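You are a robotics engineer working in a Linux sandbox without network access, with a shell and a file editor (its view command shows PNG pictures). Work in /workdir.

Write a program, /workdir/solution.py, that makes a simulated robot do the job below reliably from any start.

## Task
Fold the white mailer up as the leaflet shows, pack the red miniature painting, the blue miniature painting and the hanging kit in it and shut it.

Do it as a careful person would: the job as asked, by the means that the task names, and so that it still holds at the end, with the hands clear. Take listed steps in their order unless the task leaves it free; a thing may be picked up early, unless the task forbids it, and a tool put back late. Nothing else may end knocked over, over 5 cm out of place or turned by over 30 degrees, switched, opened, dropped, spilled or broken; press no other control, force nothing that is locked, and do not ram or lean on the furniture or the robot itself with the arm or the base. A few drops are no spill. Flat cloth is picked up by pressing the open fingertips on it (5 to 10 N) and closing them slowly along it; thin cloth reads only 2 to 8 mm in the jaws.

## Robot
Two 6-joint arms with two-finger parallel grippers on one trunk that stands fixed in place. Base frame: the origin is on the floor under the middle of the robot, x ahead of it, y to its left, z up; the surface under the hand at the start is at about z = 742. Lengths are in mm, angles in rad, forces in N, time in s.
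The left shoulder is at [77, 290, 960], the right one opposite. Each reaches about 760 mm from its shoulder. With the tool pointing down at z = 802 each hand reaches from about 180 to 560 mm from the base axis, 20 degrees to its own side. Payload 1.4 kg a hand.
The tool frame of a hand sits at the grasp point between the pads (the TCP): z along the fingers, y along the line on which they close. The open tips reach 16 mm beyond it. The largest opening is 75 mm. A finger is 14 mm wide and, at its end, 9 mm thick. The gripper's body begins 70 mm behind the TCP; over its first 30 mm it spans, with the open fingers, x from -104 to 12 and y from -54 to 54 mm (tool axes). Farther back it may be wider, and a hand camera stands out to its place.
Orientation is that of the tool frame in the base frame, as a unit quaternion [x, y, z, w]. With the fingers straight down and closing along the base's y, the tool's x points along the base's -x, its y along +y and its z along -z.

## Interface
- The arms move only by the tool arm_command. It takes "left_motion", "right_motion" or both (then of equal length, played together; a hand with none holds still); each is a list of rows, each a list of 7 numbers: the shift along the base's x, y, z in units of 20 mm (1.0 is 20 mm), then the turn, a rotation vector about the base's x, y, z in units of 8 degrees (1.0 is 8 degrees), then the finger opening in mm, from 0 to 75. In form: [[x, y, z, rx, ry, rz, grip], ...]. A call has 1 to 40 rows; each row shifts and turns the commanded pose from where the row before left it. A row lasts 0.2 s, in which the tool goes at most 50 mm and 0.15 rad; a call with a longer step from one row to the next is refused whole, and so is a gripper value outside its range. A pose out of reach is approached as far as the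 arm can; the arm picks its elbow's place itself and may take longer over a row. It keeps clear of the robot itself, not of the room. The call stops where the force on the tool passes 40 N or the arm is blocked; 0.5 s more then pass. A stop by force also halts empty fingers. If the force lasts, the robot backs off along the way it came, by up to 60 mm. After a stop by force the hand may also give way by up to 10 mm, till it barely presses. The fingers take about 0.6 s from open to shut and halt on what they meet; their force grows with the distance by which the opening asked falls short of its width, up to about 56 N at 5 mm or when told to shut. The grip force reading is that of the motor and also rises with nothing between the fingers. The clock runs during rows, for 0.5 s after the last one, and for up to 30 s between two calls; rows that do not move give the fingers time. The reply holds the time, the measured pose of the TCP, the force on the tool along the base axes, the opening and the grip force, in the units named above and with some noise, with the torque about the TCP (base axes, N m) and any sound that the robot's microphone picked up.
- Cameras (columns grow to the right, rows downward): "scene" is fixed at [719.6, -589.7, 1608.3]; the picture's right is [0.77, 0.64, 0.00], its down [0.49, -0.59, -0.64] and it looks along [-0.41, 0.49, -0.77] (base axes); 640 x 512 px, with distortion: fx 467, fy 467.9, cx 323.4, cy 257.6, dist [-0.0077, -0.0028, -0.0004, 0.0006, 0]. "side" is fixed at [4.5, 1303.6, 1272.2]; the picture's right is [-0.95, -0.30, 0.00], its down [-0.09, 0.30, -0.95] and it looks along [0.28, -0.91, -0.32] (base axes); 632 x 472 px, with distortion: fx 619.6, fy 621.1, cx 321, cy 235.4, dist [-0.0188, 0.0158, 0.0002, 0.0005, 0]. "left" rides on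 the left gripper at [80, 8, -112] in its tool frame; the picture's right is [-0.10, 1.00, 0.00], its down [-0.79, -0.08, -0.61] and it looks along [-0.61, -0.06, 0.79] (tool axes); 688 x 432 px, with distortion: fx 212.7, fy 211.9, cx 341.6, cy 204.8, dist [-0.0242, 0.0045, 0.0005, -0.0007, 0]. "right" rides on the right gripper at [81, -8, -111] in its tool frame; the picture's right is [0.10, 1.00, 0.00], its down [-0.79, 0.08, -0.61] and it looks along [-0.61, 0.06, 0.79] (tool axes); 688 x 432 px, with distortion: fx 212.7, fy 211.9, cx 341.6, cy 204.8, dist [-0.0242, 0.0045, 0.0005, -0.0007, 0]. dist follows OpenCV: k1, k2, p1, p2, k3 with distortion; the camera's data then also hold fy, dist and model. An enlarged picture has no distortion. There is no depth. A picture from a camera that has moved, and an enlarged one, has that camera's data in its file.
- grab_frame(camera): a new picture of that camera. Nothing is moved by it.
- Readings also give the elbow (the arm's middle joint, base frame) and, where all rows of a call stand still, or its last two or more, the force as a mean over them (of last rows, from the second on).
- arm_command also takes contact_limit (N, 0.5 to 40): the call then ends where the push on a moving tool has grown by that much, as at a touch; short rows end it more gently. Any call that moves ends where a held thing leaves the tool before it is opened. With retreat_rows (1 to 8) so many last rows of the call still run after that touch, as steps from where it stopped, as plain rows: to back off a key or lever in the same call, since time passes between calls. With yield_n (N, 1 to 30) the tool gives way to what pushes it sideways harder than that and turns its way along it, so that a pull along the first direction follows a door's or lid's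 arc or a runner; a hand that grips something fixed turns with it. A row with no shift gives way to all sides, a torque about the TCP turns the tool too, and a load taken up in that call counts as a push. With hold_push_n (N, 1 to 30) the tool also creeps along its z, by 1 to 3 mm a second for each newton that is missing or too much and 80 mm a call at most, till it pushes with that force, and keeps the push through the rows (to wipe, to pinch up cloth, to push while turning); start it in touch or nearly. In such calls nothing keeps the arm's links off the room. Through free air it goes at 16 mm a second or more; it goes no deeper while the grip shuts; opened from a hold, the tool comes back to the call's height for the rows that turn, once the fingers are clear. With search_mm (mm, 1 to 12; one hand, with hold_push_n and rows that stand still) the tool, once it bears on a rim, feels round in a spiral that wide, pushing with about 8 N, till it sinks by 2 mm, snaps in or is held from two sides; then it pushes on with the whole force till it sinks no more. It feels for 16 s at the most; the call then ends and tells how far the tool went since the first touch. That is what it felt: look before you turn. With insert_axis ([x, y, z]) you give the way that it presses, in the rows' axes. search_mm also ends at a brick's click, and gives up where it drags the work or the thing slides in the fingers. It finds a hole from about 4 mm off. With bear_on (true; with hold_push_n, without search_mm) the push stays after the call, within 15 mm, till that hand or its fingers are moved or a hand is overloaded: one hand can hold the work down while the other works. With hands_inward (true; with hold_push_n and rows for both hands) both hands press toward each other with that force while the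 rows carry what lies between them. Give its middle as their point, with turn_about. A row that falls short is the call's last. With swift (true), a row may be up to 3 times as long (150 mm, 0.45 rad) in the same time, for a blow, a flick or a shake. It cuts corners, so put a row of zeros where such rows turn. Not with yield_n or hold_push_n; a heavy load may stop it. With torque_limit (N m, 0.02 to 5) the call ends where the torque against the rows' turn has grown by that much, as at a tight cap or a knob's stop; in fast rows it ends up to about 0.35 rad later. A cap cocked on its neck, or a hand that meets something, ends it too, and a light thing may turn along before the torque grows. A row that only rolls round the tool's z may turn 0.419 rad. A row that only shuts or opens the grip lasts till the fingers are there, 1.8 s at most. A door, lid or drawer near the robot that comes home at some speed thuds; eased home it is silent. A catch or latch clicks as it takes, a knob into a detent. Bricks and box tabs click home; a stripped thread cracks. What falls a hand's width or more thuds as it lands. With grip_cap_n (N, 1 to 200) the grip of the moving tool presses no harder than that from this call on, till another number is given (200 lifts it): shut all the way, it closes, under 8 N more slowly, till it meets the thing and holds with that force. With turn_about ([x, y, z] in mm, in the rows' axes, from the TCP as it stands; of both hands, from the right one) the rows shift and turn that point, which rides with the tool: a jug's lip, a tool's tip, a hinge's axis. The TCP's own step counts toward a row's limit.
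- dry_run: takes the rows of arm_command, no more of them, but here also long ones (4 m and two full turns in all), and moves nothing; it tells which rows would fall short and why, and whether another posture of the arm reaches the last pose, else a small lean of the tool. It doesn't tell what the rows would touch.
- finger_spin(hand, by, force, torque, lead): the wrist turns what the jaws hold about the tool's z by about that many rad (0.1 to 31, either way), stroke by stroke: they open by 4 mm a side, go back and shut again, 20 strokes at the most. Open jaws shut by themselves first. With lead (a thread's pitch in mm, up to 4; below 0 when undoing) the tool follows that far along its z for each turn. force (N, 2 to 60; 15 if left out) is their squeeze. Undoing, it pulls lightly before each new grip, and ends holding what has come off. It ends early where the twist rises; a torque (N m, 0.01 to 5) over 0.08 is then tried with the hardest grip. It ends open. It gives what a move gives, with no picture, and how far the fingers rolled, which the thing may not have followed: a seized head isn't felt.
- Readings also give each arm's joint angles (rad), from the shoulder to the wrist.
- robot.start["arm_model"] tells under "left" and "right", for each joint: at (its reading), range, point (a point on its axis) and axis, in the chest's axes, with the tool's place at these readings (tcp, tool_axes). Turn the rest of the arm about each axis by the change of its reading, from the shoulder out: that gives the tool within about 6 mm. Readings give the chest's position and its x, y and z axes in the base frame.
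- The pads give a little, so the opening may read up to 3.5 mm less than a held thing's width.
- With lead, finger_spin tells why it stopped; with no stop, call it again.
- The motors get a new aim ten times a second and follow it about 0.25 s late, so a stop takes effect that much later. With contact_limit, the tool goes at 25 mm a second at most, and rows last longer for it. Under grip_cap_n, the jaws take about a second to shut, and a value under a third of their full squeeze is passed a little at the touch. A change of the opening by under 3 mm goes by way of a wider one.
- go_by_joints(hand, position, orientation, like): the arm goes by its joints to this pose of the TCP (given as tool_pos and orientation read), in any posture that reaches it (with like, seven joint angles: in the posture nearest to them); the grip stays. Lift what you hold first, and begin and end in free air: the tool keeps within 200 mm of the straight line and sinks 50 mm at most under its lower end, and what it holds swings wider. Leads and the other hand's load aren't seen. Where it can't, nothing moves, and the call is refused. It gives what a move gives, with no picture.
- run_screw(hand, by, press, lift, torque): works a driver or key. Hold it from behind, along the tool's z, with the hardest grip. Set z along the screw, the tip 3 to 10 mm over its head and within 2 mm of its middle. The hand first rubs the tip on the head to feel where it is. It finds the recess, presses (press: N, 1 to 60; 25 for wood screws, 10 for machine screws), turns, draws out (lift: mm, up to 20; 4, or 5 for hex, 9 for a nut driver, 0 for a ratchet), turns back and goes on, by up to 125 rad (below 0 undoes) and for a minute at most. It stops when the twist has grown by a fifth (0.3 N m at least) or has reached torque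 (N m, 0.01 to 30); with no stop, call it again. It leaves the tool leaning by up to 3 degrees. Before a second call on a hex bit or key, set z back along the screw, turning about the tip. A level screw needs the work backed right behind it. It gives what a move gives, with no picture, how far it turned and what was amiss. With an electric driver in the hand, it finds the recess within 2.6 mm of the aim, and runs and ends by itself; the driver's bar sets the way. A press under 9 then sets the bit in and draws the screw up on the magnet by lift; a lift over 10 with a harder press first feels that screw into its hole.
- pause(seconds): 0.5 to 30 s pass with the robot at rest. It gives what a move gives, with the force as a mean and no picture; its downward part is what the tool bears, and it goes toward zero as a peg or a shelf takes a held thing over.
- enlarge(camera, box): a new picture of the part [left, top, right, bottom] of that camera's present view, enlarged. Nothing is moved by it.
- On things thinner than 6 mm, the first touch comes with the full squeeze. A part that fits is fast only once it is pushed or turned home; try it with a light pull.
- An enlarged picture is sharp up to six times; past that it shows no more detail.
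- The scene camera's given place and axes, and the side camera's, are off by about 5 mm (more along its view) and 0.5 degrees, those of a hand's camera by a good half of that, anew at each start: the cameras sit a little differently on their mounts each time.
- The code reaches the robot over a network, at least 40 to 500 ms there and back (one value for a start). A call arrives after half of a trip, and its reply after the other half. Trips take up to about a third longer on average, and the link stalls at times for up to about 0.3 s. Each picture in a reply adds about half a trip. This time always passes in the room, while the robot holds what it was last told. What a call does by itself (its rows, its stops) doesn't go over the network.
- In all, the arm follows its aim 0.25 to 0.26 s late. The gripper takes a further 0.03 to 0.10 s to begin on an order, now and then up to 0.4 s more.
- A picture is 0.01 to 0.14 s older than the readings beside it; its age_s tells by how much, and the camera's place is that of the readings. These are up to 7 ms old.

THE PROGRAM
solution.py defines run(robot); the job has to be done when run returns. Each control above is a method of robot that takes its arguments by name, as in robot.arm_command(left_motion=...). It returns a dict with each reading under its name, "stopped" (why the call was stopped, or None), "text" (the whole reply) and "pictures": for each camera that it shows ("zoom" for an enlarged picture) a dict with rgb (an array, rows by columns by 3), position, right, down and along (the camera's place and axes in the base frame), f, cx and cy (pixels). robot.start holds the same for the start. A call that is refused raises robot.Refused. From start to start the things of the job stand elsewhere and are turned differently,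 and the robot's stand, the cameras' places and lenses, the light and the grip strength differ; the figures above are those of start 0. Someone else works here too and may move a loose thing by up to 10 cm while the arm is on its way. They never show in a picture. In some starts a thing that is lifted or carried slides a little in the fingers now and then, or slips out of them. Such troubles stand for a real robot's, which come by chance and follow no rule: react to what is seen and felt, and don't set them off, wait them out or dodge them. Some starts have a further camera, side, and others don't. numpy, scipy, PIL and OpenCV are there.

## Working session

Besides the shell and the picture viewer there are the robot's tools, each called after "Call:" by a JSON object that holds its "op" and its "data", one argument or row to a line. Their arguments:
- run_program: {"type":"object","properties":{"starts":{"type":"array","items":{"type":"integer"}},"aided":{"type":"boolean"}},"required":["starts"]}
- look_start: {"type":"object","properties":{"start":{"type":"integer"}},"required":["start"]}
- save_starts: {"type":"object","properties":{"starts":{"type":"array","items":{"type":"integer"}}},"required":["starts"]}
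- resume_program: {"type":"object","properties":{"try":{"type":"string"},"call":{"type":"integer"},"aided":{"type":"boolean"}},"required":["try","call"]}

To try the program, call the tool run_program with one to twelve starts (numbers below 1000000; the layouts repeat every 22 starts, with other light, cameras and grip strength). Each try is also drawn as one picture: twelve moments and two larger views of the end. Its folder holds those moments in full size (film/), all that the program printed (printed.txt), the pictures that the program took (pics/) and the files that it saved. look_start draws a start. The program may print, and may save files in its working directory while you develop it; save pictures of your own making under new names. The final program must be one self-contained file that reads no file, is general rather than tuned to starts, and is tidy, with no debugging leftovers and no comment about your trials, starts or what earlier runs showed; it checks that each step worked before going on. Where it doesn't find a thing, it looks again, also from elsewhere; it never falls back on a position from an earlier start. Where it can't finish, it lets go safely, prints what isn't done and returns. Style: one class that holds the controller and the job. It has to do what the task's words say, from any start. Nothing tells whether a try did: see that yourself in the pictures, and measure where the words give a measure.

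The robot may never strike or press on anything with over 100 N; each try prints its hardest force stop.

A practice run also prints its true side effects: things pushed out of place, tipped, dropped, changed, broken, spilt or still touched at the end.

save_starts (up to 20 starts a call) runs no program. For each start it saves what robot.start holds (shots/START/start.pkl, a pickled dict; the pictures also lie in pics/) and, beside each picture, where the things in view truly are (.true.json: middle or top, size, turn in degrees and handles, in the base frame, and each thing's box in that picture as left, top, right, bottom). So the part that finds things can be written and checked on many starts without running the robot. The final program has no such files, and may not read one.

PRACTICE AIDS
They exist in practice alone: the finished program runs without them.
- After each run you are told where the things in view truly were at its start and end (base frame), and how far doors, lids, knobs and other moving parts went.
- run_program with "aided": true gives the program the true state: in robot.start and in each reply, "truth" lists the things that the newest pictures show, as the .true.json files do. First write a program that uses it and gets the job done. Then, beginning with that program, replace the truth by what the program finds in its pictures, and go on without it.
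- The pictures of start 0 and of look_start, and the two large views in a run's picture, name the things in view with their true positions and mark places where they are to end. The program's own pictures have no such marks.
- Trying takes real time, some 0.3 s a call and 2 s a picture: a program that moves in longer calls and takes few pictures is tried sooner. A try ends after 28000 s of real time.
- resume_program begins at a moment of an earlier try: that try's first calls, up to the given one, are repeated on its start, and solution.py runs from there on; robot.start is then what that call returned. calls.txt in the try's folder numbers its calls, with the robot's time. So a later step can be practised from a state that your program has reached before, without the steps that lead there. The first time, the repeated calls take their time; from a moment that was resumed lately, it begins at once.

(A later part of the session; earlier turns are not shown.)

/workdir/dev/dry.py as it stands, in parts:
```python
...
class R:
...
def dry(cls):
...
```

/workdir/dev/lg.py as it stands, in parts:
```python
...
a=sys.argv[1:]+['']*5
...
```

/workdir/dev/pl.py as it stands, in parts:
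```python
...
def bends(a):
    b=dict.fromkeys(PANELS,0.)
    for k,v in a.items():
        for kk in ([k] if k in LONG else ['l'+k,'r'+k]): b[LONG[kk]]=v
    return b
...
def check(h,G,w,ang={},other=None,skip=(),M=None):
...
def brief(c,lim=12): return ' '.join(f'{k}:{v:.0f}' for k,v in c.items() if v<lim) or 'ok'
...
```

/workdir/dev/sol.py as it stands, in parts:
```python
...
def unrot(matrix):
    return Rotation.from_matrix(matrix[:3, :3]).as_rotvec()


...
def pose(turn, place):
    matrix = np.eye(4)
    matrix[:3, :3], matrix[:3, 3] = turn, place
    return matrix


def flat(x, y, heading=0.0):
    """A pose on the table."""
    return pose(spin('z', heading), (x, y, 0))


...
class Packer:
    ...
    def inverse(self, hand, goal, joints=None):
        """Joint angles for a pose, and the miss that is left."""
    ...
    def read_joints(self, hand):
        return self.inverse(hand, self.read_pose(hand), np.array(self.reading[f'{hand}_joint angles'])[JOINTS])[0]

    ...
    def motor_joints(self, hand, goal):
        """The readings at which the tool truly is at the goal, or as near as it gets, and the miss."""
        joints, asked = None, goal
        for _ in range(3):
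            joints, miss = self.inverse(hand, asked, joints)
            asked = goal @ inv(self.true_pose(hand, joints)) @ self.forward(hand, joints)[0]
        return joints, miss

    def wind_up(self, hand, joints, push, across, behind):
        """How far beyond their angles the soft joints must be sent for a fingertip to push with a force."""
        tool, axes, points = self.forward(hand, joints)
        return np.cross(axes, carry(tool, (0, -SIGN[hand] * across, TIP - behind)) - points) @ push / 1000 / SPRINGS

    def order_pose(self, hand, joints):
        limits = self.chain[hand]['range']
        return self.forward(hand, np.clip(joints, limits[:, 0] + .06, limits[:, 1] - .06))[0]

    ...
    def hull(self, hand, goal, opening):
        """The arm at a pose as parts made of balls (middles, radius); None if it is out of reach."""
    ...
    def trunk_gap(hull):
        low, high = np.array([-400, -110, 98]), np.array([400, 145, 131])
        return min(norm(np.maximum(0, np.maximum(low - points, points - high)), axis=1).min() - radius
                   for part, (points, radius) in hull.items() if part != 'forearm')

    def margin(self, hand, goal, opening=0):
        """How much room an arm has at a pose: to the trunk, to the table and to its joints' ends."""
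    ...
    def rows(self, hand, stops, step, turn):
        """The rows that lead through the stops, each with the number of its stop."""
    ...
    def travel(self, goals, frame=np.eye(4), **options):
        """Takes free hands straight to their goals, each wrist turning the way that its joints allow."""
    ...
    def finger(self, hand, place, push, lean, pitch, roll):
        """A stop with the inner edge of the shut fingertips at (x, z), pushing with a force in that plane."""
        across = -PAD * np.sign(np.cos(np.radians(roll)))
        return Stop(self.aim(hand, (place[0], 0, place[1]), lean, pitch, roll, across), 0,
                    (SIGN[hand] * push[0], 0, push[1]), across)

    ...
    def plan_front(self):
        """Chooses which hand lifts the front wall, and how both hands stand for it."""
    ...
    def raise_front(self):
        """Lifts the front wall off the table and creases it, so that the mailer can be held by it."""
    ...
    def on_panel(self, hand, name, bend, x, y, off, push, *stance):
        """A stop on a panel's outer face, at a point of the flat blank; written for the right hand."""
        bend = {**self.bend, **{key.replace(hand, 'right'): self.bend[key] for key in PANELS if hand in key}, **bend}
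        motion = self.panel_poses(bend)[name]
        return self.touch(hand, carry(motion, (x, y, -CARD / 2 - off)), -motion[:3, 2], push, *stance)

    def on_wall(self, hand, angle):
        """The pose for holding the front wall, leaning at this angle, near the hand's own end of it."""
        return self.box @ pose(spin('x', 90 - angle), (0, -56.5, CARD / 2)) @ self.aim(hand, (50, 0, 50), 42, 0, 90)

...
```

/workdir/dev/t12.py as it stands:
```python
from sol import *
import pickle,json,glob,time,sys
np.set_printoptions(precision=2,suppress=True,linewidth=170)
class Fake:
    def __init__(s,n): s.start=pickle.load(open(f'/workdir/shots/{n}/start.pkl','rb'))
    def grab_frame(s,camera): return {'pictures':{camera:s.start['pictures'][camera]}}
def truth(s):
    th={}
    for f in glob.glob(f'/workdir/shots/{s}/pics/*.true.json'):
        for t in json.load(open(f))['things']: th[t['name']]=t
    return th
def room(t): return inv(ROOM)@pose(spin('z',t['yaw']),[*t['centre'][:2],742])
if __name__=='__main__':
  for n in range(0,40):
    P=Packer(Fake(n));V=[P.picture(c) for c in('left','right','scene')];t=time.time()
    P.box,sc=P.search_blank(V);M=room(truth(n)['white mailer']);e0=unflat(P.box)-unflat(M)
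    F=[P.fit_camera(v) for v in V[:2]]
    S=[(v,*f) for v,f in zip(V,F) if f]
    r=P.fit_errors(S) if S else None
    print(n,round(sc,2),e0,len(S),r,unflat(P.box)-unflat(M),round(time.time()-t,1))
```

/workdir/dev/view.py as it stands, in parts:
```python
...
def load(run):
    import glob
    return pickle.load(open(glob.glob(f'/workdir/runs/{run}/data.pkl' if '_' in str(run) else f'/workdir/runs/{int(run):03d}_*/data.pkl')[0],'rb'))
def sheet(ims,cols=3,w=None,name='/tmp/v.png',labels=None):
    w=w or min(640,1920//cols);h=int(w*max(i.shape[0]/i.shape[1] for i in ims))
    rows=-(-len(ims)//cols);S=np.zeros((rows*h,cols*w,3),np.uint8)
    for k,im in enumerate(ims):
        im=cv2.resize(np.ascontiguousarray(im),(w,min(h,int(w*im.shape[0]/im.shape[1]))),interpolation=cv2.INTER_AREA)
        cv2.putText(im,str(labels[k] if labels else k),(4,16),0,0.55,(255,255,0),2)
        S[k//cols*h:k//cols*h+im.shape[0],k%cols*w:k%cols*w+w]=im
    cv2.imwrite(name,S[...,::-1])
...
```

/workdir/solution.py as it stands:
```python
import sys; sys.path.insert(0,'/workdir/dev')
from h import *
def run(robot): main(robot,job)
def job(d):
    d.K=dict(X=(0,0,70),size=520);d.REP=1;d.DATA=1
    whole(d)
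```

```bash
cd /workdir; for s in 0 2 3 19; do python3 dev/lg.py 081_start$s standard left_end; done; grep -h -A3 "Error\|in clear_table\|in raise_front" runs/081_start12/log.txt | cut -c1-150 | head
```

```text
##### 081_start0
#85 grabbed  
#86 back ear over rbe=168 B=75  
#87 back ear set rbe=96  
#88 front ear over rfe=172 d[-2,1,0]  
#89 front ear set rfe=92 d[-2,1,0]  
#90 nudged B=92 L=2 d[-2,1,0]  
== right ears call 261 t=444.1
#91 down ro=12 rt=6 ri=5 d[-2,2,0]  
#92 up ro=84 B=82 d[-7,4,1]  
#93 side 15 ro=90 rt=9 ri=7 d[-7,4,1]  
#94 side 32 rt=24 ri=12 d[-7,4,1]  
#95 side 55 rt=48 d[-7,4,1]  
#96 side 80 rt=79 ri=10 d[-7,4,1]  
#97 side 110 rbe=89 ro=88 rt=85 ri=56 d[-7,4,1]  
#98 side 135 ri=83 rfe=90 d[-7,4,1]  
#99 side 157 d[-4,3,1]  
== right rolled call 282 t=464.2
#100 squeezed ro=90 rt=67 ri=113 d[-4,4,1]  
#101 stroked rt=70 ri=110 d[-3,3,1]  
#102 stroked d[-3,3,0]  
#103 squeezed rt=68 ri=112 d[-3,3,0]  
#104 stroked rt=71 ri=109 d[-2,2,0]  
#105 stroked rt=69 ri=111 d[-2,2,0]  
#106 squeezed d[-2,2,0]  
#107 stroked d[-2,2,0]  
 !! 323 None ['heard: click, click']
#108 stroked rt=80 ri=100  
 locked True
#109 seated rt=82 ri=98 L=0  
#116 look  
== right_end call 341 t=571.9
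#117 grabbed  
#118 back ear over lbe=172 d[2,2,-1]  
#119 back ear set lbe=99 d[2,2,-1]  
#120 front ear over lfe=172 d[2,2,-1]  
#121 front ear set  
== left ears call 364 t=613.1
#122 down lfe=92 lo=12 lt=7 li=6 d[2,0,-1]  
#123 up lo=89 lt=5 d[2,-1,-1]  
#124 side 15 lt=16 li=12 d[2,-1,-1]  
#125 side 32 lt=39 d[2,-1,-1]  
#126 side 55 lt=56 d[2,-1,-1]  
#127 side 80 lt=83 li=10 d[2,-1,-1]  
#128 side 110 lt=87 lbe=89 li=55 d[2,-1,-1]  
#129 side 135 li=77 d[2,-1,-1]  
#130 side 157 lfe=90 li=81 d[1,-2,0]  
== left rolled call 385 t=632.7
#131 squeezed lt=69 li=111 d[2,-1,0]  
#132 stroked d[2,-2,0]  
#133 stroked d[2,-2,0]  
#134 squeezed lt=67 li=113 d[2,-2,0]  
 !! 407 None ['heard: click, click']
#135 stroked lt=80 li=100 d[2,-2,0]  
 locked True
#136 seated lt=85 li=95 d[2,-3,0]  
#143 look d[1,-2,0]  
== left_end call 425 t=697.6
##### 081_start2
#78 grabbed F=90  
#79 back ear over B=75 rbe=167  
#80 back ear set rbe=96  
#81 front ear over rfe=172 d[-2,1,0]  
#82 front ear set rfe=92  
#83 nudged B=92 L=2  
== right ears call 239 t=432.3
#84 down ro=13 rt=7 ri=6 d[-2,-1,0]  
#85 up ro=85 B=83 d[-6,2,1]  
#86 side 15 ro=90 rt=9 d[-6,2,1]  
#87 side 32 rt=25 ri=13 d[-6,2,1]  
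#88 side 55 rt=43 d[-6,2,1]  
#89 side 80 rt=68 d[-6,2,1]  
#90 side 110 ro=88 rt=86 ri=40 rbe=89 d[-6,2,1]  
#91 side 135 rt=88 ri=75 d[-6,2,1]  
#92 side 157 rfe=90 ri=80 d[-3,0,0]  
== right rolled call 260 t=452.8
#93 squeezed ro=90 rt=67 ri=113 d[-3,1,0]  
 !! 268 None ['heard: click, click']
#94 stroked rt=81 ri=100 d[-3,0,0]  
 locked True
#95 seated L=0 d[-2,0,0]  
#102 look d[-2,0,0]  
== right_end call 286 t=490.5
#103 grabbed  
#104 back ear over lbe=172 d[2,1,-1]  
#105 back ear set lbe=99 d[2,1,-1]  
#106 front ear over lfe=172 d[2,1,-1]  
#107 front ear set d[2,1,-1]  
== left ears call 309 t=532.6
#108 down lfe=94 lt=6 li=6 lo=11 d[2,-5,-1]  
#109 up li=4 lo=86 d[3,-5,-1]  
#110 side 15 li=10 lt=13 lo=90 d[3,-5,-1]  
#111 side 32 li=13 lt=36 d[3,-5,-1]  
#112 side 55 lt=53 d[3,-5,-1]  
#113 side 80 li=10 lt=85 d[3,-5,-1]  
#114 side 110 li=64 lbe=89 d[3,-5,-1]  
#115 side 135 lfe=90 li=80 d[3,-5,-1]  
#116 side 157 li=82 d[0,-7,0]  
== left rolled call 330 t=553.0
#117 squeezed li=112 lt=68 d[0,-6,0]  
 !! 338 None ['heard: click, click']
#118 stroked li=100 lt=80 d[0,-7,0]  
 locked True
#119 seated li=95 lt=85 d[0,-7,-1]  
#126 look d[0,-4,-1]  
== left_end call 356 t=589.8
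##### 081_start3
#75 grabbed  
#76 back ear over B=62 F=94 rbe=149 rw=101 d[-10,6,3] tilt2 
#77 back ear set lbe=-19 B=73 F=91 rbe=86 d[-9,6,3]  
#78 front ear over rw=56 rfe=172 d[-8,6,2]  
#79 front ear set rfe=95 d[-8,4,2]  
#80 nudged d[-7,6,2]  
== right ears call 234 t=442.7
#81 down B=76 ro=11 rt=6 ri=5 d[-2,-2,0]  
#82 up rw=83 B=73 rbe=90 ro=90 rt=0 ri=0 d[-2,-2,0]  
#83 side 15 rw=103 rt=9 ri=5 d[-2,-2,0]  
#84 side 32 rw=133 rfe=98 rbe=92 rt=28 ri=11 d[-2,-2,0]  
#85 side 55 rw=104 rbe=97 rt=57 d[-2,-2,0]  
#86 side 80 rw=119 rbe=100 rt=66 ri=20 d[-3,-2,0]  
#87 side 110 rw=129 rbe=96 rt=55 ri=73 d[-3,-2,0]  
#88 side 135 rw=138 rfe=95 rbe=89 ro=88 ri=76 d[-2,-2,0]  
#89 side 157 rw=141 rt=50 ri=92 d[-2,-2,-1]  
== right rolled call 255 t=466.7
#90 squeezed rw=129 rfe=91 ro=90 rt=46 ri=122 d[-2,-2,-1]  
#91 squeezed rt=49 ri=126 d[-2,-2,0]  
#92 squeezed rt=51 d[-3,-2,0]  
#93 stroked rw=142 B=76 rt=49 ri=113 d[-3,-2,0]  
#94 stroked rw=151 B=79 rt=54 ri=115 d[-2,-3,-1]  
#95 squeezed rw=143 rt=56 ri=123 d[-2,-3,-1]  
 !! 285 None ["right hand out of reach, approached as far as the arm can: row 28 (row 28: the arm would meet the robot's body; short by 4.0 mm and 0.017 rad)"]
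#96 stroked B=81 rt=61 ri=119 d[-2,-3,-1]  
 !! 290 None ["right hand out of reach, approached as far as the arm can: row 32 (row 32: the arm would meet the robot's body; short by 4.0 mm and 0.017 rad)"]
#97 stroked rw=141 d[-1,-4,-1]  
 locked False
#98 seated rw=92 B=73 rbe=86 ro=49 rt=34 ri=74 d[-1,-2,-2] tilt1 
#105 look d[-1,-3,-1]  
== right_end call 309 t=569.6
#106 grabbed B=76 rbe=81 ro=36 ri=79 d[4,-1,-1]  
#107 back ear over lbe=168 B=69 ri=76 d[5,-1,-1]  
#108 back ear set lbe=97 d[5,-1,-1]  
#109 front ear over lfe=172 d[5,-1,-1]  
#110 front ear set lfe=95 d[5,-1,-1]  
== left ears call 333 t=616.1
#111 down ri=74 lo=11 lt=6 li=6 d[4,2,-1]  
#112 up lo=86 d[4,2,-1]  
#113 side 15 lo=90 lt=14 li=11 d[4,2,-1]  
#114 side 32 lt=34 li=13 d[4,2,-1]  
#115 side 55 lt=52 d[4,2,-1]  
#116 side 80 lt=68 li=17 lbe=101 d[4,2,-1]  
#117 side 110 lo=88 lt=52 li=84 lbe=89 d[4,2,-1]  
#118 side 135 lt=49 li=96 d[4,2,-1]  
#119 side 157 lt=46 li=102 d[4,2,-1]  
== left rolled call 354 t=640.1
#120 squeezed lo=90 lt=48 li=125 lfe=91 d[4,2,-1]  
#121 squeezed lt=42 li=119 d[4,2,-1]  
#122 squeezed lt=53 li=126 d[4,2,-1]  
#123 stroked lt=46 li=112 d[4,2,-1]  
#124 stroked lt=41 li=110 d[3,1,0]  
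#125 squeezed lt=47 li=125 d[3,1,0]  
 locked False
#126 seated lo=51 lt=33 li=72 lbe=97 lfe=88 B=80 d[3,1,0]  
#133 look ro=40 ri=72 d[4,5,2]  
== left_end call 397 t=705.7
##### 081_start19
#86 grabbed d[0,2,0]  
#87 back ear over rbe=169 B=74 d[0,2,0]  
#88 back ear set rbe=98 d[0,2,0]  
#89 front ear over F=91 rfe=172 d[-2,2,0]  
#90 front ear set rfe=95  
#91 nudged B=91 L=2  
== right ears call 264 t=495.1
#92 down B=89 rt=6 ro=11 ri=6 d[-2,0,0]  
#93 up ro=88 ri=4 d[-2,0,0]  
#94 side 15 rt=14 ro=90 ri=11 d[-2,0,0]  
#95 side 32 rt=39 ri=13 d[-2,-1,0] tilt1 
#96 side 55 rt=56 d[-2,-1,0] tilt1 
#97 side 80 rt=65 ri=25 d[-2,-1,0] tilt1 
#98 side 110 rfe=89 ro=88 ri=82 rbe=90 d[-2,-1,0]  
#99 side 135 rt=69 ro=90 ri=109 d[-2,-1,0]  
#100 side 157 ri=111 d[-1,-2,0]  
== right rolled call 285 t=518.4
#101 squeezed rt=65 ri=115 d[-1,-2,0]  
#102 stroked d[0,-2,0]  
#103 stroked d[0,-3,0]  
#104 squeezed rt=60 ri=119 d[0,-3,0]  
#105 stroked d[0,-3,0]  
#106 stroked d[0,-3,0]  
#107 squeezed d[0,-3,0]  
#108 stroked d[0,-3,0]  
#109 stroked rt=65 ri=115 d[0,-4,0]  
#110 squeezed rt=60 ri=120 d[0,-4,0]  
#111 stroked ri=118 d[0,-4,0]  
#112 stroked rt=62 d[0,-5,-1]  
 locked False
#113 seated rt=38 ro=50 ri=73 rbe=92 B=87 L=0 d[0,-5,-1]  
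#120 look d[2,-3,0]  
== right_end call 358 t=667.9
#121 grabbed F=89 ro=40 ri=77 rbe=90 B=84 d[6,-1,0]  
#122 back ear over ri=75 B=69 lbe=167 d[7,-1,0]  
#123 back ear set lbe=97 d[7,-1,0]  
#124 front ear over lfe=172 d[9,1,-1]  
#125 front ear set lfe=95 d[8,0,-1]  
== left ears call 382 t=714.0
#126 down ri=73 lo=12 lt=6 li=6 d[7,-5,0]  
#127 up lo=86 d[7,-5,0]  
#128 side 15 lo=90 lt=12 li=9 d[7,-5,0]  
#129 side 32 lt=30 li=12 d[7,-5,0]  
#130 side 55 lt=48 d[7,-5,0]  
#131 side 80 lt=64 li=18 lbe=99 d[7,-5,0]  
#132 side 110 lt=52 li=81 lbe=91 d[7,-5,0]  
#133 side 135 lt=48 li=96 lbe=89 d[7,-5,0]  
#134 side 157 lt=45 li=102 d[4,-5,0]  
== left rolled call 403 t=738.1
#135 squeezed lfe=91 li=124 d[5,-5,0]  
#136 squeezed lt=50 li=127 d[5,-5,0]  
#137 squeezed lt=44 li=122 d[5,-5,0]  
#138 squeezed lt=50 li=126 d[5,-5,0]  
 locked False
#139 seated lo=48 lt=33 li=72 lbe=87 d[4,-5,0]  
#146 look d[6,-1,3]  
== left_end call 436 t=784.2
  File "/workdir/dev/sol.py", line 1085, in clear_table
    self.move({hand: up(100) @ goal})
    ~~~~~~~~~^^^^^^^^^^^^^^^^^^^^^^^^
  File "/workdir/dev/sol.py", line 343, in move
    raise RuntimeError(f'a place is out of reach of the {hand} hand')
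RuntimeError: a place is out of reach of the left hand
```

```bash
cd /workdir; for s in 19 0 2; do python3 dev/lg.py 081_start$s 'right ears' right_end r ro,rt,ri | sed -n '3,24p' | cut -c1-130; done; python3 dev/view.py 081_start19 95,97,98,101,102,113 6 300; cp /tmp/v.png /tmp/a.png; python3 dev/view.py 081_start3 74,75,76,77,78,80 6 300; python3 -c "
import cv2,numpy as np
cv2.imwrite('/tmp/v.png',np.vstack([cv2.imread('/tmp/a.png'),cv2.imread('/tmp/v.png')]))"
```

```text
#93 up rt=5 ro=88 ri=4 d[-2,0,0]   r:[123.9 -9.6 95.1] l24 p22 F[3.8 -4.9 -0.3] w54.9
#94 side 15 rt=14 ro=90 ri=11 d[-2,0,0]   r:[110.7 -11.3 92.3] l24 p22 F[2.5 1.2 1.7] w54.8
#95 side 32 rt=39 ro=90 ri=13 d[-2,-1,0] tilt1  r:[98.2 -14.8 84.7] l22 p21 F[3. 0.2 3.8] w54.9
#96 side 55 rt=56 ro=90 ri=12 d[-2,-1,0] tilt1  r:[94.4 -14.4 81.9] l14 p22 F[3.4 -0.3 2.1] w54.9
#97 side 80 rt=65 ro=90 ri=25 d[-2,-1,0] tilt1  r:[92.1 -13.4 78.2] l5 p22 F[2.7 1.7 5.6] w54.8
#98 side 110 rt=65 ro=88 ri=82 d[-2,-1,0]   r:[95.5 -24. 51.5] l-3 p19 F[-0.6 0.8 1.4] w54.9
#99 side 135 rt=69 ro=90 ri=109 d[-2,-1,0]   r:[110.4 -26.9 39.4] l-4 p19 F[-1.3 -0.5 0.7] w52.3
#100 side 157 rt=69 ro=90 ri=111 d[-1,-2,0]   r:[105.6 -25.4 33.4] l-3 p19 F[-0.4 -2.1 2.3] w38.3
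== right rolled call 285 t=518.4
#101 squeezed rt=65 ro=90 ri=115 d[-1,-2,0]   r:[90.3 -11. 17.7] l0 p24 F[-0.8 -0.3 1.1] w8.3
#102 stroked rt=65 ro=90 ri=115 d[0,-2,0]   r:[89.9 -18.2 5.2] l-0 p22 F[-0.7 1.6 14.9] w9.0
#103 stroked rt=64 ro=90 ri=116 d[0,-3,0]   r:[91.9 -19.5 16.6] l-0 p22 F[-3.2 2.2 14.7] w8.9
#104 squeezed rt=60 ro=90 ri=119 d[0,-3,0]   r:[90.7 -12.7 17.8] l0 p23 F[-0.4 -0.2 1.6] w8.2
#105 stroked rt=61 ro=90 ri=119 d[0,-3,0]   r:[93.1 -21.8 8.3] l-0 p22 F[-1.1 1. 26.3] w8.4
#106 stroked rt=61 ro=90 ri=119 d[0,-3,0]   r:[92.7 -22.7 18.3] l-0 p21 F[0.5 -1.3 26.6] w8.5
#107 squeezed rt=60 ro=90 ri=120 d[0,-3,0]   r:[89.7 -11.7 20. ] l-0 p23 F[0.2 -0.2 1.9] w8.1
#108 stroked rt=61 ro=90 ri=118 d[0,-3,0]   r:[92. -18.1 12.9] l-0 p22 F[-0.3 -0.5 22.3] w8.8
#109 stroked rt=65 ro=90 ri=115 d[0,-4,0]   r:[92. -22. 15.3] l-0 p21 F[-3.7 3.2 13.6] w9.2
#110 squeezed rt=60 ro=90 ri=120 d[0,-4,0]   r:[89.9 -12.6 18.6] l-0 p24 F[1.7 -1.3 2.6] w8.3
#111 stroked rt=61 ro=90 ri=118 d[0,-4,0]   r:[93.5 -22.3 7.6] l-1 p21 F[-2.1 2.5 31. ] w8.4
#112 stroked rt=62 ro=90 ri=118 d[0,-5,-1]   r:[92.6 -25.7 18. ] l-1 p21 F[-1.2 2. 29.2] w8.7
 locked False
#92 up ro=84 rt=5 ri=4 d[-7,4,1]   r:[127.3 -4.5 95.7] l23 p23 F[3.9 -4.9 -1.2] w55.2
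#93 side 15 ro=90 rt=9 ri=7 d[-7,4,1]   r:[112. -11.2 90. ] l23 p21 F[1.9 0.9 2.7] w55.3
#94 side 32 ro=90 rt=24 ri=12 d[-7,4,1]   r:[103.4 -13.2 86. ] l22 p21 F[3.4 0.3 4. ] w55.3
#95 side 55 ro=90 rt=48 ri=12 d[-7,4,1]   r:[96.6 -12.8 83.5] l13 p21 F[2.7 -1.1 2. ] w55.3
#96 side 80 ro=90 rt=79 ri=10 d[-7,4,1]   r:[92.6 -12.9 76.1] l5 p20 F[5.5 -2.7 3.4] w55.3
#97 side 110 ro=88 rt=85 ri=56 d[-7,4,1]   r:[93. -16. 63.8] l-1 p20 F[2. -2.5 4.6] w55.6
#98 side 135 ro=89 rt=84 ri=83 d[-7,4,1]   r:[100.2 -23.1 43.5] l-3 p19 F[-2.3 -1.1 4.4] w51.8
#99 side 157 ro=89 rt=84 ri=84 d[-4,3,1]   r:[95.3 -21.7 39.3] l-1 p19 F[-7.8 0.6 3.1] w38.6
== right rolled call 282 t=464.2
#100 squeezed ro=90 rt=67 ri=113 d[-4,4,1]   r:[86.7 -8.4 20.4] l1 p24 F[-1.4 -0.2 1.3] w8.2
#101 stroked ro=90 rt=70 ri=110 d[-3,3,1]   r:[88.8 -18.4 12.4] l0 p22 F[-1.4 1.4 19.8] w8.6
#102 stroked ro=90 rt=69 ri=111 d[-3,3,0]   r:[88. -17.2 25.5] l0 p22 F[-1.9 0.3 19.5] w9.0
#103 squeezed ro=90 rt=68 ri=112 d[-3,3,0]   r:[87.4 -10.4 18.7] l1 p23 F[-0.6 -1.6 0.5] w8.3
#104 stroked ro=90 rt=71 ri=109 d[-2,2,0]   r:[89.3 -19.5 8.8] l0 p21 F[-1.9 0.1 22.7] w8.6
#105 stroked ro=90 rt=69 ri=111 d[-2,2,0]   r:[88.8 -19.6 23.6] l0 p21 F[-2.8 2.2 24.2] w8.8
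#106 squeezed ro=90 rt=68 ri=112 d[-2,2,0]   r:[87.9 -7.4 22. ] l0 p23 F[1.4 -2.4 1.5] w8.4
#107 stroked ro=90 rt=69 ri=111 d[-2,2,0]   r:[88.3 -14.6 15. ] l0 p22 F[0.8 -0.9 18.2] w8.8
 !! 323 None ['heard: click, click']
#108 stroked ro=90 rt=80 ri=100   r:[89.6 -22.5 12.2] l0 p20 F[-3.4 1.8 9.4] w9.3
 locked True
#109 seated ro=90 rt=82 ri=98   r:[86.6 -7.8 106.9] l-0 p23 F[1.7 -0.2 -0.7] w0.0
#116 look ro=90 rt=82 ri=98  
#85 up ro=85 rt=6 ri=5 d[-6,2,1]   r:[126.4 -7. 100.6] l24 p23 F[2.1 -1.9 -0.2] w55.5
#86 side 15 ro=90 rt=9 ri=7 d[-6,2,1]   r:[112.7 -13.6 95.2] l24 p22 F[4.6 -1.3 0.7] w55.1
#87 side 32 ro=90 rt=25 ri=13 d[-6,2,1]   r:[102.5 -15.5 89.1] l22 p21 F[2.3 2.7 4.3] w55.4
#88 side 55 ro=90 rt=43 ri=13 d[-6,2,1]   r:[96.4 -15. 86.6] l14 p21 F[3.1 -2.5 2. ] w55.4
#89 side 80 ro=90 rt=68 ri=12 d[-6,2,1]   r:[90.7 -15.1 79.6] l6 p21 F[2.2 -0.3 3.2] w55.4
#90 side 110 ro=88 rt=86 ri=40 d[-6,2,1]   r:[96.4 -16.8 65.5] l-2 p21 F[-1.4 1.7 6.5] w55.4
#91 side 135 ro=89 rt=88 ri=75 d[-6,2,1]   r:[102.7 -18.6 49.8] l-3 p20 F[-3.5 -0.6 3.6] w51.6
#92 side 157 ro=89 rt=87 ri=80 d[-3,0,0]   r:[98. -18.2 45. ] l-1 p20 F[-2.3 -0.7 3.9] w38.1
== right rolled call 260 t=452.8
#93 squeezed ro=90 rt=67 ri=113 d[-3,1,0]   r:[88.6 -9.5 26.1] l1 p24 F[-0.3 0.6 3.5] w8.4
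 !! 268 None ['heard: click, click']
#94 stroked ro=90 rt=81 ri=100 d[-3,0,0]   r:[91.6 -18. 10.4] l0 p22 F[-4.2 4.9 14.3] w9.6
 locked True
#95 seated ro=90 rt=80 ri=99 d[-2,0,0]   r:[89. -12.4 106.7] l-0 p23 F[2. -4.5 -3.3] w0.1
#102 look ro=90 rt=80 ri=99 d[-2,0,0]  
== right_end call 286 t=490.5
```

View /tmp/v.png

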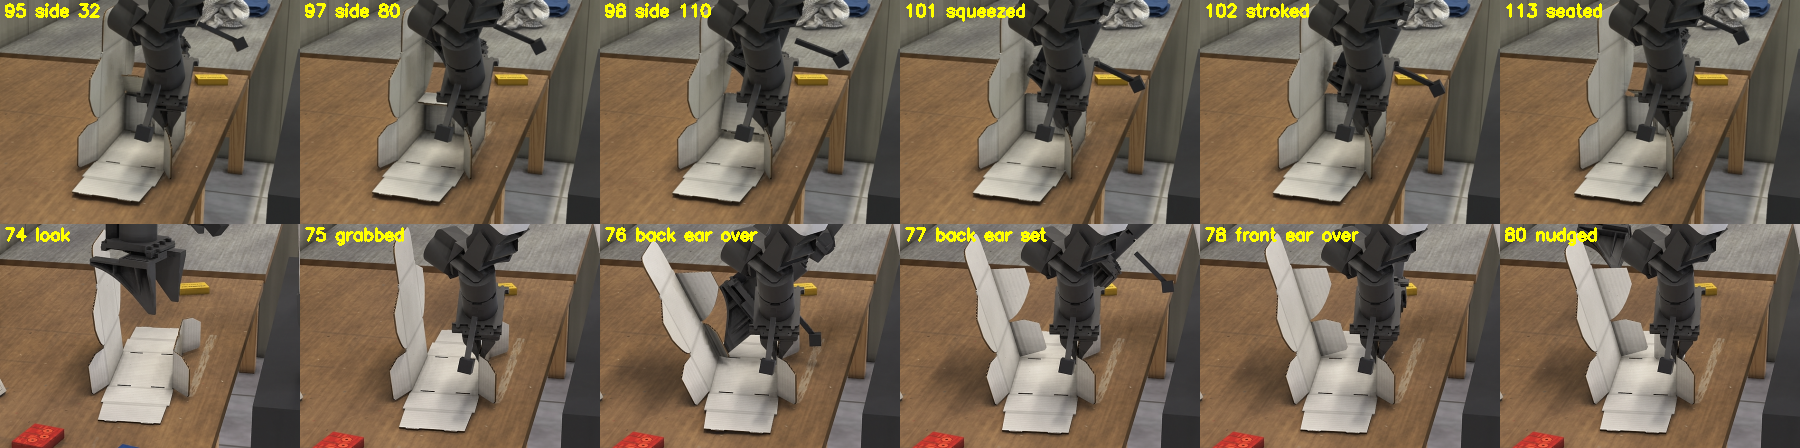

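```bash
cd /workdir; for s in 0 2; do python3 dev/lg.py 081_start$s packed creased r B,rw,lw,L,T | cut -c1-130; done; python3 dev/lg.py 081_start3 standard "right ears" r | head -4;  grep -h "spotted" runs/081_start14/log.txt runs/081_start10/log.txt; python3 - <<'E'
import sys;sys.path.insert(0,'/workdir/dev')
from view import *
ims=[];lab=[]
for r,idx in (('081_start14',(25,45,46,47)),('081_start10',(25,37)),('081_start6',(43,44))):
    P=load(r)['pics']
    for i in idx: ims.append(P[i]['rgb']);lab.append(f'{r[9:]} {i} {P[i]["tag"]}')
P=load('081_start2')['pics']
for i,p in enumerate(P):
    if p['tag'] in('wing swept','wing over') : ims.append(p['rgb']);lab.append(f'2 {i} {p["tag"]}')
sheet(ims,4,420,labels=lab)
E
```

```text
##### 081_start0
#166 wing swept B=91 rw=15 L=7 d[-10,0,1] tilt1  r:[60.9 105. 145. ] l58 p5 F[9. -0.5 3.3] w74.7
#167 wing over rw=8 B=91 L=-5 T=-3 d[-11,1,2] tilt1  r:[55.2 84.9 138.7] l58 p-1 F[5.3 1.6 1.7] w0.0
#168 wing set rw=6 B=91 L=0 T=-3 d[-4,-8,-2] tilt1  r:[166.7 48.3 133. ] l58 p-3 F[-0.8 -2.9 -0.2] w74.9
#175 look rw=6 B=91 T=-1 d[-4,-4,-1]  
== right_wing call 520 t=818.0
#176 wing swept rw=6 B=91 T=-1 L=-4 lw=148 d[2,-2,0]   r:[51.4 -59.5 49. ] l41 p-0 F[-0.5 1.5 5.1] w2.6
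#177 wing over rw=6 B=91 L=2 T=1 lw=172 d[2,-2,0]   r:[51.6 -59.6 49. ] l41 p-0 F[-1.7 1.8 4.3] w2.5
#178 wing set rw=6 B=88 L=2 T=1 lw=101 d[2,-2,0]   r:[51.6 -59.6 49. ] l41 p-0 F[-0.8 1.7 4.7] w2.5
#179 flap over rw=6 B=84 L=0 T=87 lw=101 d[2,-2,0]   r:[51.8 -60.1 49.1] l41 p-0 F[-2. 1.4 3.2] w2.5
#180 flap over rw=6 B=84 T=87 lw=101 d[2,-2,0]   r:[52.2 -60.2 49. ] l41 p-0 F[-1.1 1.4 4.7] w2.5
#181 flap set rw=6 B=85 T=51 lw=101 L=1 d[2,-2,0]   r:[52.1 -60.4 49. ] l41 p-0 F[0.6 2.2 6.9] w2.5
#188 look rw=6 B=85 L=0 T=51 lw=101 d[2,-3,0]  
== creased call 557 t=901.1
##### 081_start2
#149 wing swept B=91 T=0 rw=14 L=9 d[-8,0,3]   r:[64.5 99. 144.7] l59 p5 F[9.3 -2.8 3.6] w74.7
#150 wing over B=91 L=1 rw=6 T=-1 d[-7,-1,2]   r:[46.5 73.8 133.3] l58 p-3 F[0.5 0.9 -0.4] w0.0
#151 wing set B=91 L=1 T=-1 rw=4 d[1,-10,-2] tilt2  r:[169.5 44.3 132.6] l59 p-3 F[-3.5 -6.7 0.8] w75.3
#158 look B=91 L=0 T=-1 rw=4 d[-2,-8,-1]  
== right_wing call 453 t=713.4
#159 wing swept B=91 T=0 rw=4 lw=139 L=-3 d[3,-1,-1]   r:[53. -59.1 48.6] l41 p-0 F[-1.3 2.5 3. ] w2.2
#160 wing over B=91 lw=172 L=2 rw=4 T=1 d[3,-2,0]   r:[53. -59.2 48.8] l41 p-0 F[-1.3 2.5 4.5] w2.2
#161 wing set B=91 lw=101 L=2 T=1 rw=4 d[3,-2,0]   r:[53. -59.3 48.8] l41 p-0 F[0.1 0.9 5.5] w2.2
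#162 flap over B=88 lw=101 L=-2 T=85 rw=4 d[3,-2,-1]   r:[53. -59.4 48.8] l41 p-0 F[-0.6 2.3 2.8] w2.2
#163 flap over B=88 lw=101 L=-2 T=85 rw=4 d[3,-2,-1]   r:[53.3 -59.3 48.8] l41 p-0 F[-1. 0.9 3.8] w2.2
#164 flap set B=89 lw=101 L=1 T=50 rw=4 d[3,-2,-1]   r:[53.2 -59.6 48.8] l41 p-0 F[0.5 0.9 6.2] w2.2
#171 look B=89 lw=101 L=1 T=50 rw=4 d[3,-2,-1]  
== creased call 491 t=799.0
##### 081_start3
#75 grabbed   r:[291.5 -61.3 203.3] l0 p0 F[0.4 -0.3 -0.4] w74.9
#76 back ear over B=62 F=94 rbe=149 rw=101 d[-10,6,3] tilt2  r:[56.2 51.2 25.4] l14 p48 F[3.1 -2.4 1.5] w0.0
#77 back ear set lbe=-19 B=73 F=91 rbe=86 d[-9,6,3]   r:[138.9 -38.3 90.7] l22 p43 F[-1.3 3.7 -1.7] w0.0
   spotted red miniature painting [-320.5  229.5  142. ] 0.35
   spotted hanging kit [ 91.3 535.4 -15.6] 1.0
   spotted red miniature painting [ 50.2 603.9  57.1] 0.34
   spotted blue miniature painting [-302.1  250.8    1.9] 1.0
   spotted hanging kit [137.3 317.3 150.6] 0.62
```

View /tmp/v.png

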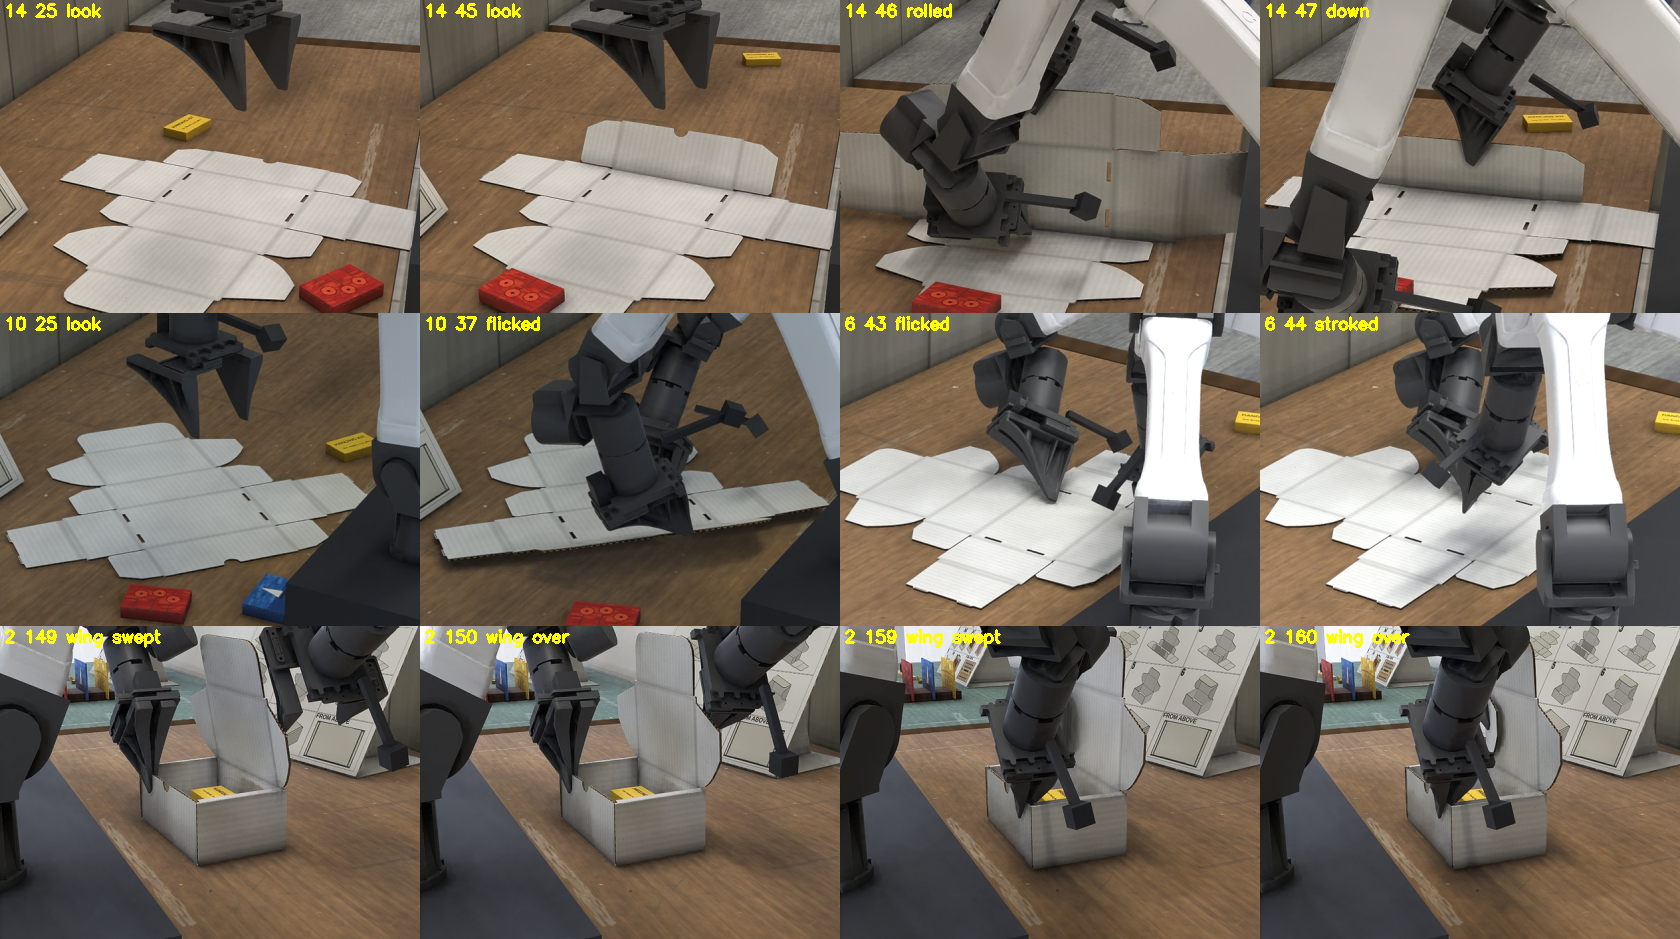

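```bash
cd /workdir; cat > dev/t28.py <<'E'
from dry import *
import pickle
for st in (0,6,10):
    d=dry(Dev)(R(),(f'081_start{st}','ready'))
    room,hand,frames,stance,holder=d.plan_front();o=OTHER[hand]
    print(st,hand,stance,'holder',holder[:3,3],holder[:3,2],holder[:3,0])
    for nm,g in (('hold',holder),('above',pose(np.eye(3),(0,0,40))@holder@up(-60))):
        H=d.hull(o,g,0);print('  ',nm,round(d.margin(o,g)),np.degrees(d.inverse(o,g)[0]),{k:(round(d.trunk_gap({k:v} if k!='forearm' else {'a':v})),round(v[0][:,2].min()-v[1])) for k,v in H.items()})
    d.raise_front()
E
cd dev; python3 t28.py 2>&1 | cut -c1-260; sed -n '/^== ready/,/flicked/p' ../runs/081_start10/log.txt | cut -c1-200; sed -n '/^== ready/,/flicked/p' ../runs/081_start6/log.txt | cut -c1-200
```

```text
0 left (-20, 0) holder [ 75.99 362.54  21.25] [-0.58  0.42 -0.69] [-0.27 -0.91 -0.32]
   hold 32 [ 22.95  31.58 141.7  -34.87  68.18  40.54] {'fingers': (186, 3), 'body': (164, 32), 'camera': (66, 50), 'bracket': (78, 79), 'motor': (146, 80), 'wrist': (119, 142), 'forearm': (131, 176)}
   above 28 [ 18.02   5.92 147.04 -12.93  64.95  36.47] {'fingers': (159, 84), 'body': (139, 114), 'camera': (46, 132), 'bracket': (64, 161), 'motor': (159, 162), 'wrist': (158, 223), 'forearm': (167, 259)}
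6 left (-20, 180) holder [140.   447.51  20.1 ] [-0.77 -0.34 -0.54] [ 0.6  -0.66 -0.44]
   hold 15 [  7.05  73.99  51.74  78.71  36.3  -60.95] {'fingers': (299, 3), 'body': (284, 15), 'camera': (263, 19), 'bracket': (288, 48), 'motor': (337, 67), 'wrist': (387, 70), 'forearm': (216, 167)}
Traceback (most recent call last):
  File "/workdir/dev/t28.py", line 8, in <module>
    H=d.hull(o,g,0);print('  ',nm,round(d.margin(o,g)),np.degrees(d.inverse(o,g)[0]),{k:(round(d.trunk_gap({k:v} if k!='forearm' else {'a':v})),round(v[0][:,2].min()-v[1])) for k,v in H.items()})
                                                                                                                                                                                        ^^^^^^^
AttributeError: 'NoneType' object has no attribute 'items'
== ready call 77 t=116.9
   plan 23.7 left (-20, 0)
   !! 83 stopped in row 19 (right hand): the arm was blocked (hand on something outside); the commanded pose is now the measured one []
[152] flicked l:[  14.8 -108.1   47.6] l17 p4 F[-2.  -7.5 -2.7] w0.1 r:[34.  31.7 15. ] l34 p-24 F[1.2 3.3 4.6] w0.0
== ready call 103 t=153.4
   plan 14.86 left (-20, 180)
   !! 113 None ['left hand out of reach, approached as far as the arm can: row 6 (row 6: the arm would meet the other arm; short by 4.0 mm and 0.0 rad)']
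[180] flicked l:[  25.6 -130.9    6.3] l20 p-1 F[ 0.5 -5.4 -3.6] w0.0 r:[46.3 23.7  1.1] l54 p-18 F[ 0.3  1.1 21. ] w0.1
```

```bash
cd /workdir; cat > dev/t28.py <<'E'
from dry import *
import pickle
for st in (10,0):
    d=dry(Dev)(R(),(f'081_start{st}','ready'))
    room,hand,frames,stance,holder=d.plan_front();o=OTHER[hand]
    print(st,hand,stance,'holder',holder[:3,3],holder[:3,2],holder[:3,0])
    old=d.play
    def play(stops,step=30,turn=.13,**k):
        for h,p in stops.items():
            c=d.command[h];q=d.read_joints(h)
            for i,(r,_) in enumerate(d.rows(h,p,step,turn)):
                tw,sf=np.radians(r[3:6])*8@ROOM[:3,:3],20*np.array(r[:3])@ROOM[:3,:3]
                c=pose(rot(tw)@c[:3,:3],c[:3,3]+sf);H=d.hull(h,c,0);q=d.inverse(h,c,q)[0]
                if i%2==0: print(i+1,c[:3,3],np.degrees(q),min((round(d.trunk_gap({'a':v})),k) for k,v in H.items()),round(d.gap(H,d.hull(OTHER[h],d.command[OTHER[h]],75))))
    d.play=play
    d.travel({o: (pose(np.eye(3), (0, 0, 40)) @ holder @ up(-60), 0)})
E
cd dev; python3 t28.py 2>&1 | cut -c1-200; sed -n 78,86p ../runs/081_start10/calls.txt
```

```text
10 left (-20, 0) holder [-99.71 418.9   20.46] [-0.64  0.   -0.77] [ 0. -1.  0.]
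1 [246.08 330.72 211.08] [  8.96  10.25  99.48  70.01  83.2  -11.68] (188, 'fingers') 379
3 [176.43 346.89 187.47] [ 15.98  14.5  100.15  60.5   76.38   0.56] (182, 'camera') 329
5 [106.79 363.05 163.87] [ 22.32  19.44 100.67  48.29  71.03  12.99] (162, 'camera') 282
7 [ 36.98 380.31 141.61] [27.01 30.02 93.66 41.56 63.71 22.27] (161, 'camera') 235
9 [-32.82 397.57 119.35] [31.08 41.34 84.7  34.07 56.84 32.03] (166, 'camera') 189
0 left (-20, 0) holder [ 75.99 362.54  21.25] [-0.58  0.42 -0.69] [-0.27 -0.91 -0.32]
1 [256.32 343.62 209.05] [  7.5    5.86 104.11  62.36  85.02 -10.65] (189, 'camera') 391
3 [210.55 344.73 182.64] [ 10.76   0.19 117.41  44.55  78.53   2.27] (141, 'camera') 372
5 [165.22 344.49 154.97] [ 14.15  -2.1  130.2   24.25  72.41  15.15] (97, 'camera') 357
7 [120.33 342.9  126.03] [ 17.43   1.45 141.56  -0.57  65.94  28.11] (64, 'camera') 342
78 130.6 s arm_command
79 132.0 s arm_command
80 132.8 s arm_command
81 133.7 s arm_command
82 135.2 s arm_command
83 140.1 s arm_command
84 142.8 s arm_command
85 144.1 s arm_command
86 144.9 s arm_command
```

```bash
cd /workdir; cat > dev/t28.py <<'E'
from dry import *
import pickle
for st in (10,0,6,2,3,14,19):
    d=dry(Dev)(R(),(f'081_start{st}','ready'))
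    room,hand,frames,stance,holder=d.plan_front();o=OTHER[hand]
    q=d.motor_joints(o,holder)[0];w=d.wind_up(o,q,np.array([0,0,-24]),0,0);G=d.order_pose(o,q+w)
    H=d.hull(o,G,0)
    print(st,o,holder[:3,2],np.degrees(w),(G-holder)[:3,3],round(norm((G-holder)[:3,3])),round(np.degrees(norm(unrot(inv(G)@holder)))),H and min((round(d.trunk_gap({'a':v})),k) for k,v in H.items()))
    if st==6:
        for place,push,lean in (((81,40),(0,0),-3),((81,-4),(0,0),-3),((73,-1),(-8.5,-4),-3),((73,10),(-6.5,0),-3),((66,31),(-6,-1),0),((45,57),(-6,-3),5)):
            s=d.finger(hand,place,push,lean,*stance);q=d.motor_joints(hand,frames[0]@s.pose)[0]
            K=d.order_pose(hand,q+d.wind_up(hand,q,frames[0][:3,:3]@s.push,s.across,0))
            print('  ',round(d.gap(d.hull(hand,K,0),H)),round(d.gap(d.hull(hand,K,0),d.hull(o,holder,0))),round(d.gap(d.hull(hand,frames[0]@s.pose,0),d.hull(o,holder,0))))
E
cd dev; python3 t28.py 2>&1 | grep -v resumed| cut -c1-200
```

```text
10 right [-0.64  0.   -0.77] [ 0.    8.65  4.68  8.05 15.82 -4.03] [  83.56  -64.55 -115.89] 157 24 (134, 'camera')
0 right [-0.58  0.42 -0.69] [ 0.    6.37  4.01 19.46  9.22 -4.  ] [ 60.38 -94.63 -73.12] 134 26 (25, 'camera')
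6 right [-0.77 -0.34 -0.54] [  0.     6.61   2.23 -14.62  14.82  -4.19] [  32.21   10.99 -101.67] 107 21 (201, 'forearm')
   66 81 83
   77 88 93
   73 52 86
   60 70 89
   56 81 86
   50 76 78
2 left [ 0.64  0.   -0.77] [ 0.    7.22  3.71  3.87 16.18 -3.82] [-72.28 -40.81 -88.76] 122 22 (133, 'camera')
3 left [ 0.64  0.   -0.77] [ 0.    9.46  4.98  5.73 15.49 -3.54] [-110.96  -43.28 -135.26] 180 30 (153, 'forearm')
14 left [ 0.82  0.   -0.57] [ 0.    4.94  1.66 -5.3  20.67 -4.95] [-46.04 -10.24 -75.25] 89 21 (109, 'camera')
19 right [-0.64  0.   -0.77] [ 0.    7.39  3.52 -1.15 16.44 -3.84] [ 53.56 -31.7  -93.63] 112 19 (205, 'camera')
```

```bash
cd /workdir; cat > dev/t27.py <<'E'
from pl import *
hand='right';P.box=flat(0,388)
def path(steps,B0):
    P.bend.update(bends(dict(F=90,B=B0)))
    S=np.array(steps,float);out=[]
    for t in np.arange(0,len(S)-.99,.5):
        angle,height,*stance=[np.interp(t,np.arange(len(S)),c) for c in S.T]
        out.append((angle,P.on_panel(hand,'right back ear',{'right back ear':angle},131,56.5+height,0,0,*stance).pose))
    return out
steps=((-25,12,54,0,5),(10,14,51,12,0),(30,20,48,27,-15),(60,26,35,37,-20),(90,26,22,43,-5),(120,22,14,42,0),(145,20,13,44,0),(160,20,13,45,0))
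hold=(inv(P.box)@P.on_wall('left',90),3)
for a,G in path(steps,83):
    print(round(a),' | '.join(brief(check(hand,G,0,dict(F=90,B=B,rbe=a,rfe=-30),hold,('rbe','ro','rt','ri'),P.box),16) for B in (75,83,92,100)))
E
cd dev; python3 t27.py
```

```text
-25 ok | ok | ok | ok
-8 ok | ok | ok | ok
10 ok | ok | ok | ok
20 ok | ok | ok | ok
30 ok | ok | ok | ok
45 ok | ok | ok | rw/bod:16
60 ok | ok | ok | rw/bod:9
75 ok | ok | rw/bod:6 | rw/bod:-5
90 ok | ok | rw/fin:1 | rw/bod:-5
105 F/bod:14 rfe/bod:15 | F/bod:14 rfe/bod:15 | F/bod:14 L/bod:9 rfe/bod:15 rw/fin:3 | F/bod:14 L/bod:-3 T/bod:7 rfe/bod:15 rw/bod:-4
120 F/bod:9 rfe/bod:11 | F/bod:9 rfe/bod:11 | F/bod:9 L/fin:3 rfe/bod:11 rw/fin:2 | F/bod:9 B/fin:16 L/bod:-4 T/bod:-1 rfe/bod:11 rw/bod:-5
132 F/bod:6 rfe/bod:8 | F/bod:6 rfe/bod:8 | F/bod:6 L/fin:1 rfe/bod:8 rw/fin:1 | F/bod:6 B/fin:13 L/bod:-4 T/bod:-0 rfe/bod:8 rw/bod:-5
145 F/bod:7 rfe/bod:8 | F/bod:7 rfe/bod:8 | F/bod:7 L/fin:-0 rfe/bod:8 rw/fin:-0 | F/bod:7 B/fin:8 L/bod:-5 T/bod:-0 rfe/bod:8 rw/bod:-5
152 F/bod:10 rfe/bod:11 | F/bod:10 L/fin:14 rfe/bod:11 rw/fin:13 | F/bod:10 B/fin:14 L/fin:-1 rfe/bod:11 rw/fin:-1 | F/bod:10 B/fin:4 L/bod:-5 T/bod:1 rfe/bod:11 rw/bod:-5
160 F/bod:9 B/fin:16 rfe/bod:11 | F/bod:9 B/fin:13 L/fin:9 rfe/bod:11 rw/fin:9 | F/bod:9 B/fin:10 L/bod:-2 T/bod:15 rfe/bod:11 rw/bod:-2 | F/bod:9 B/fin:-0 L/bod:-5 T/bod:4 rfe/bod:11 rw/bod:-4
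```

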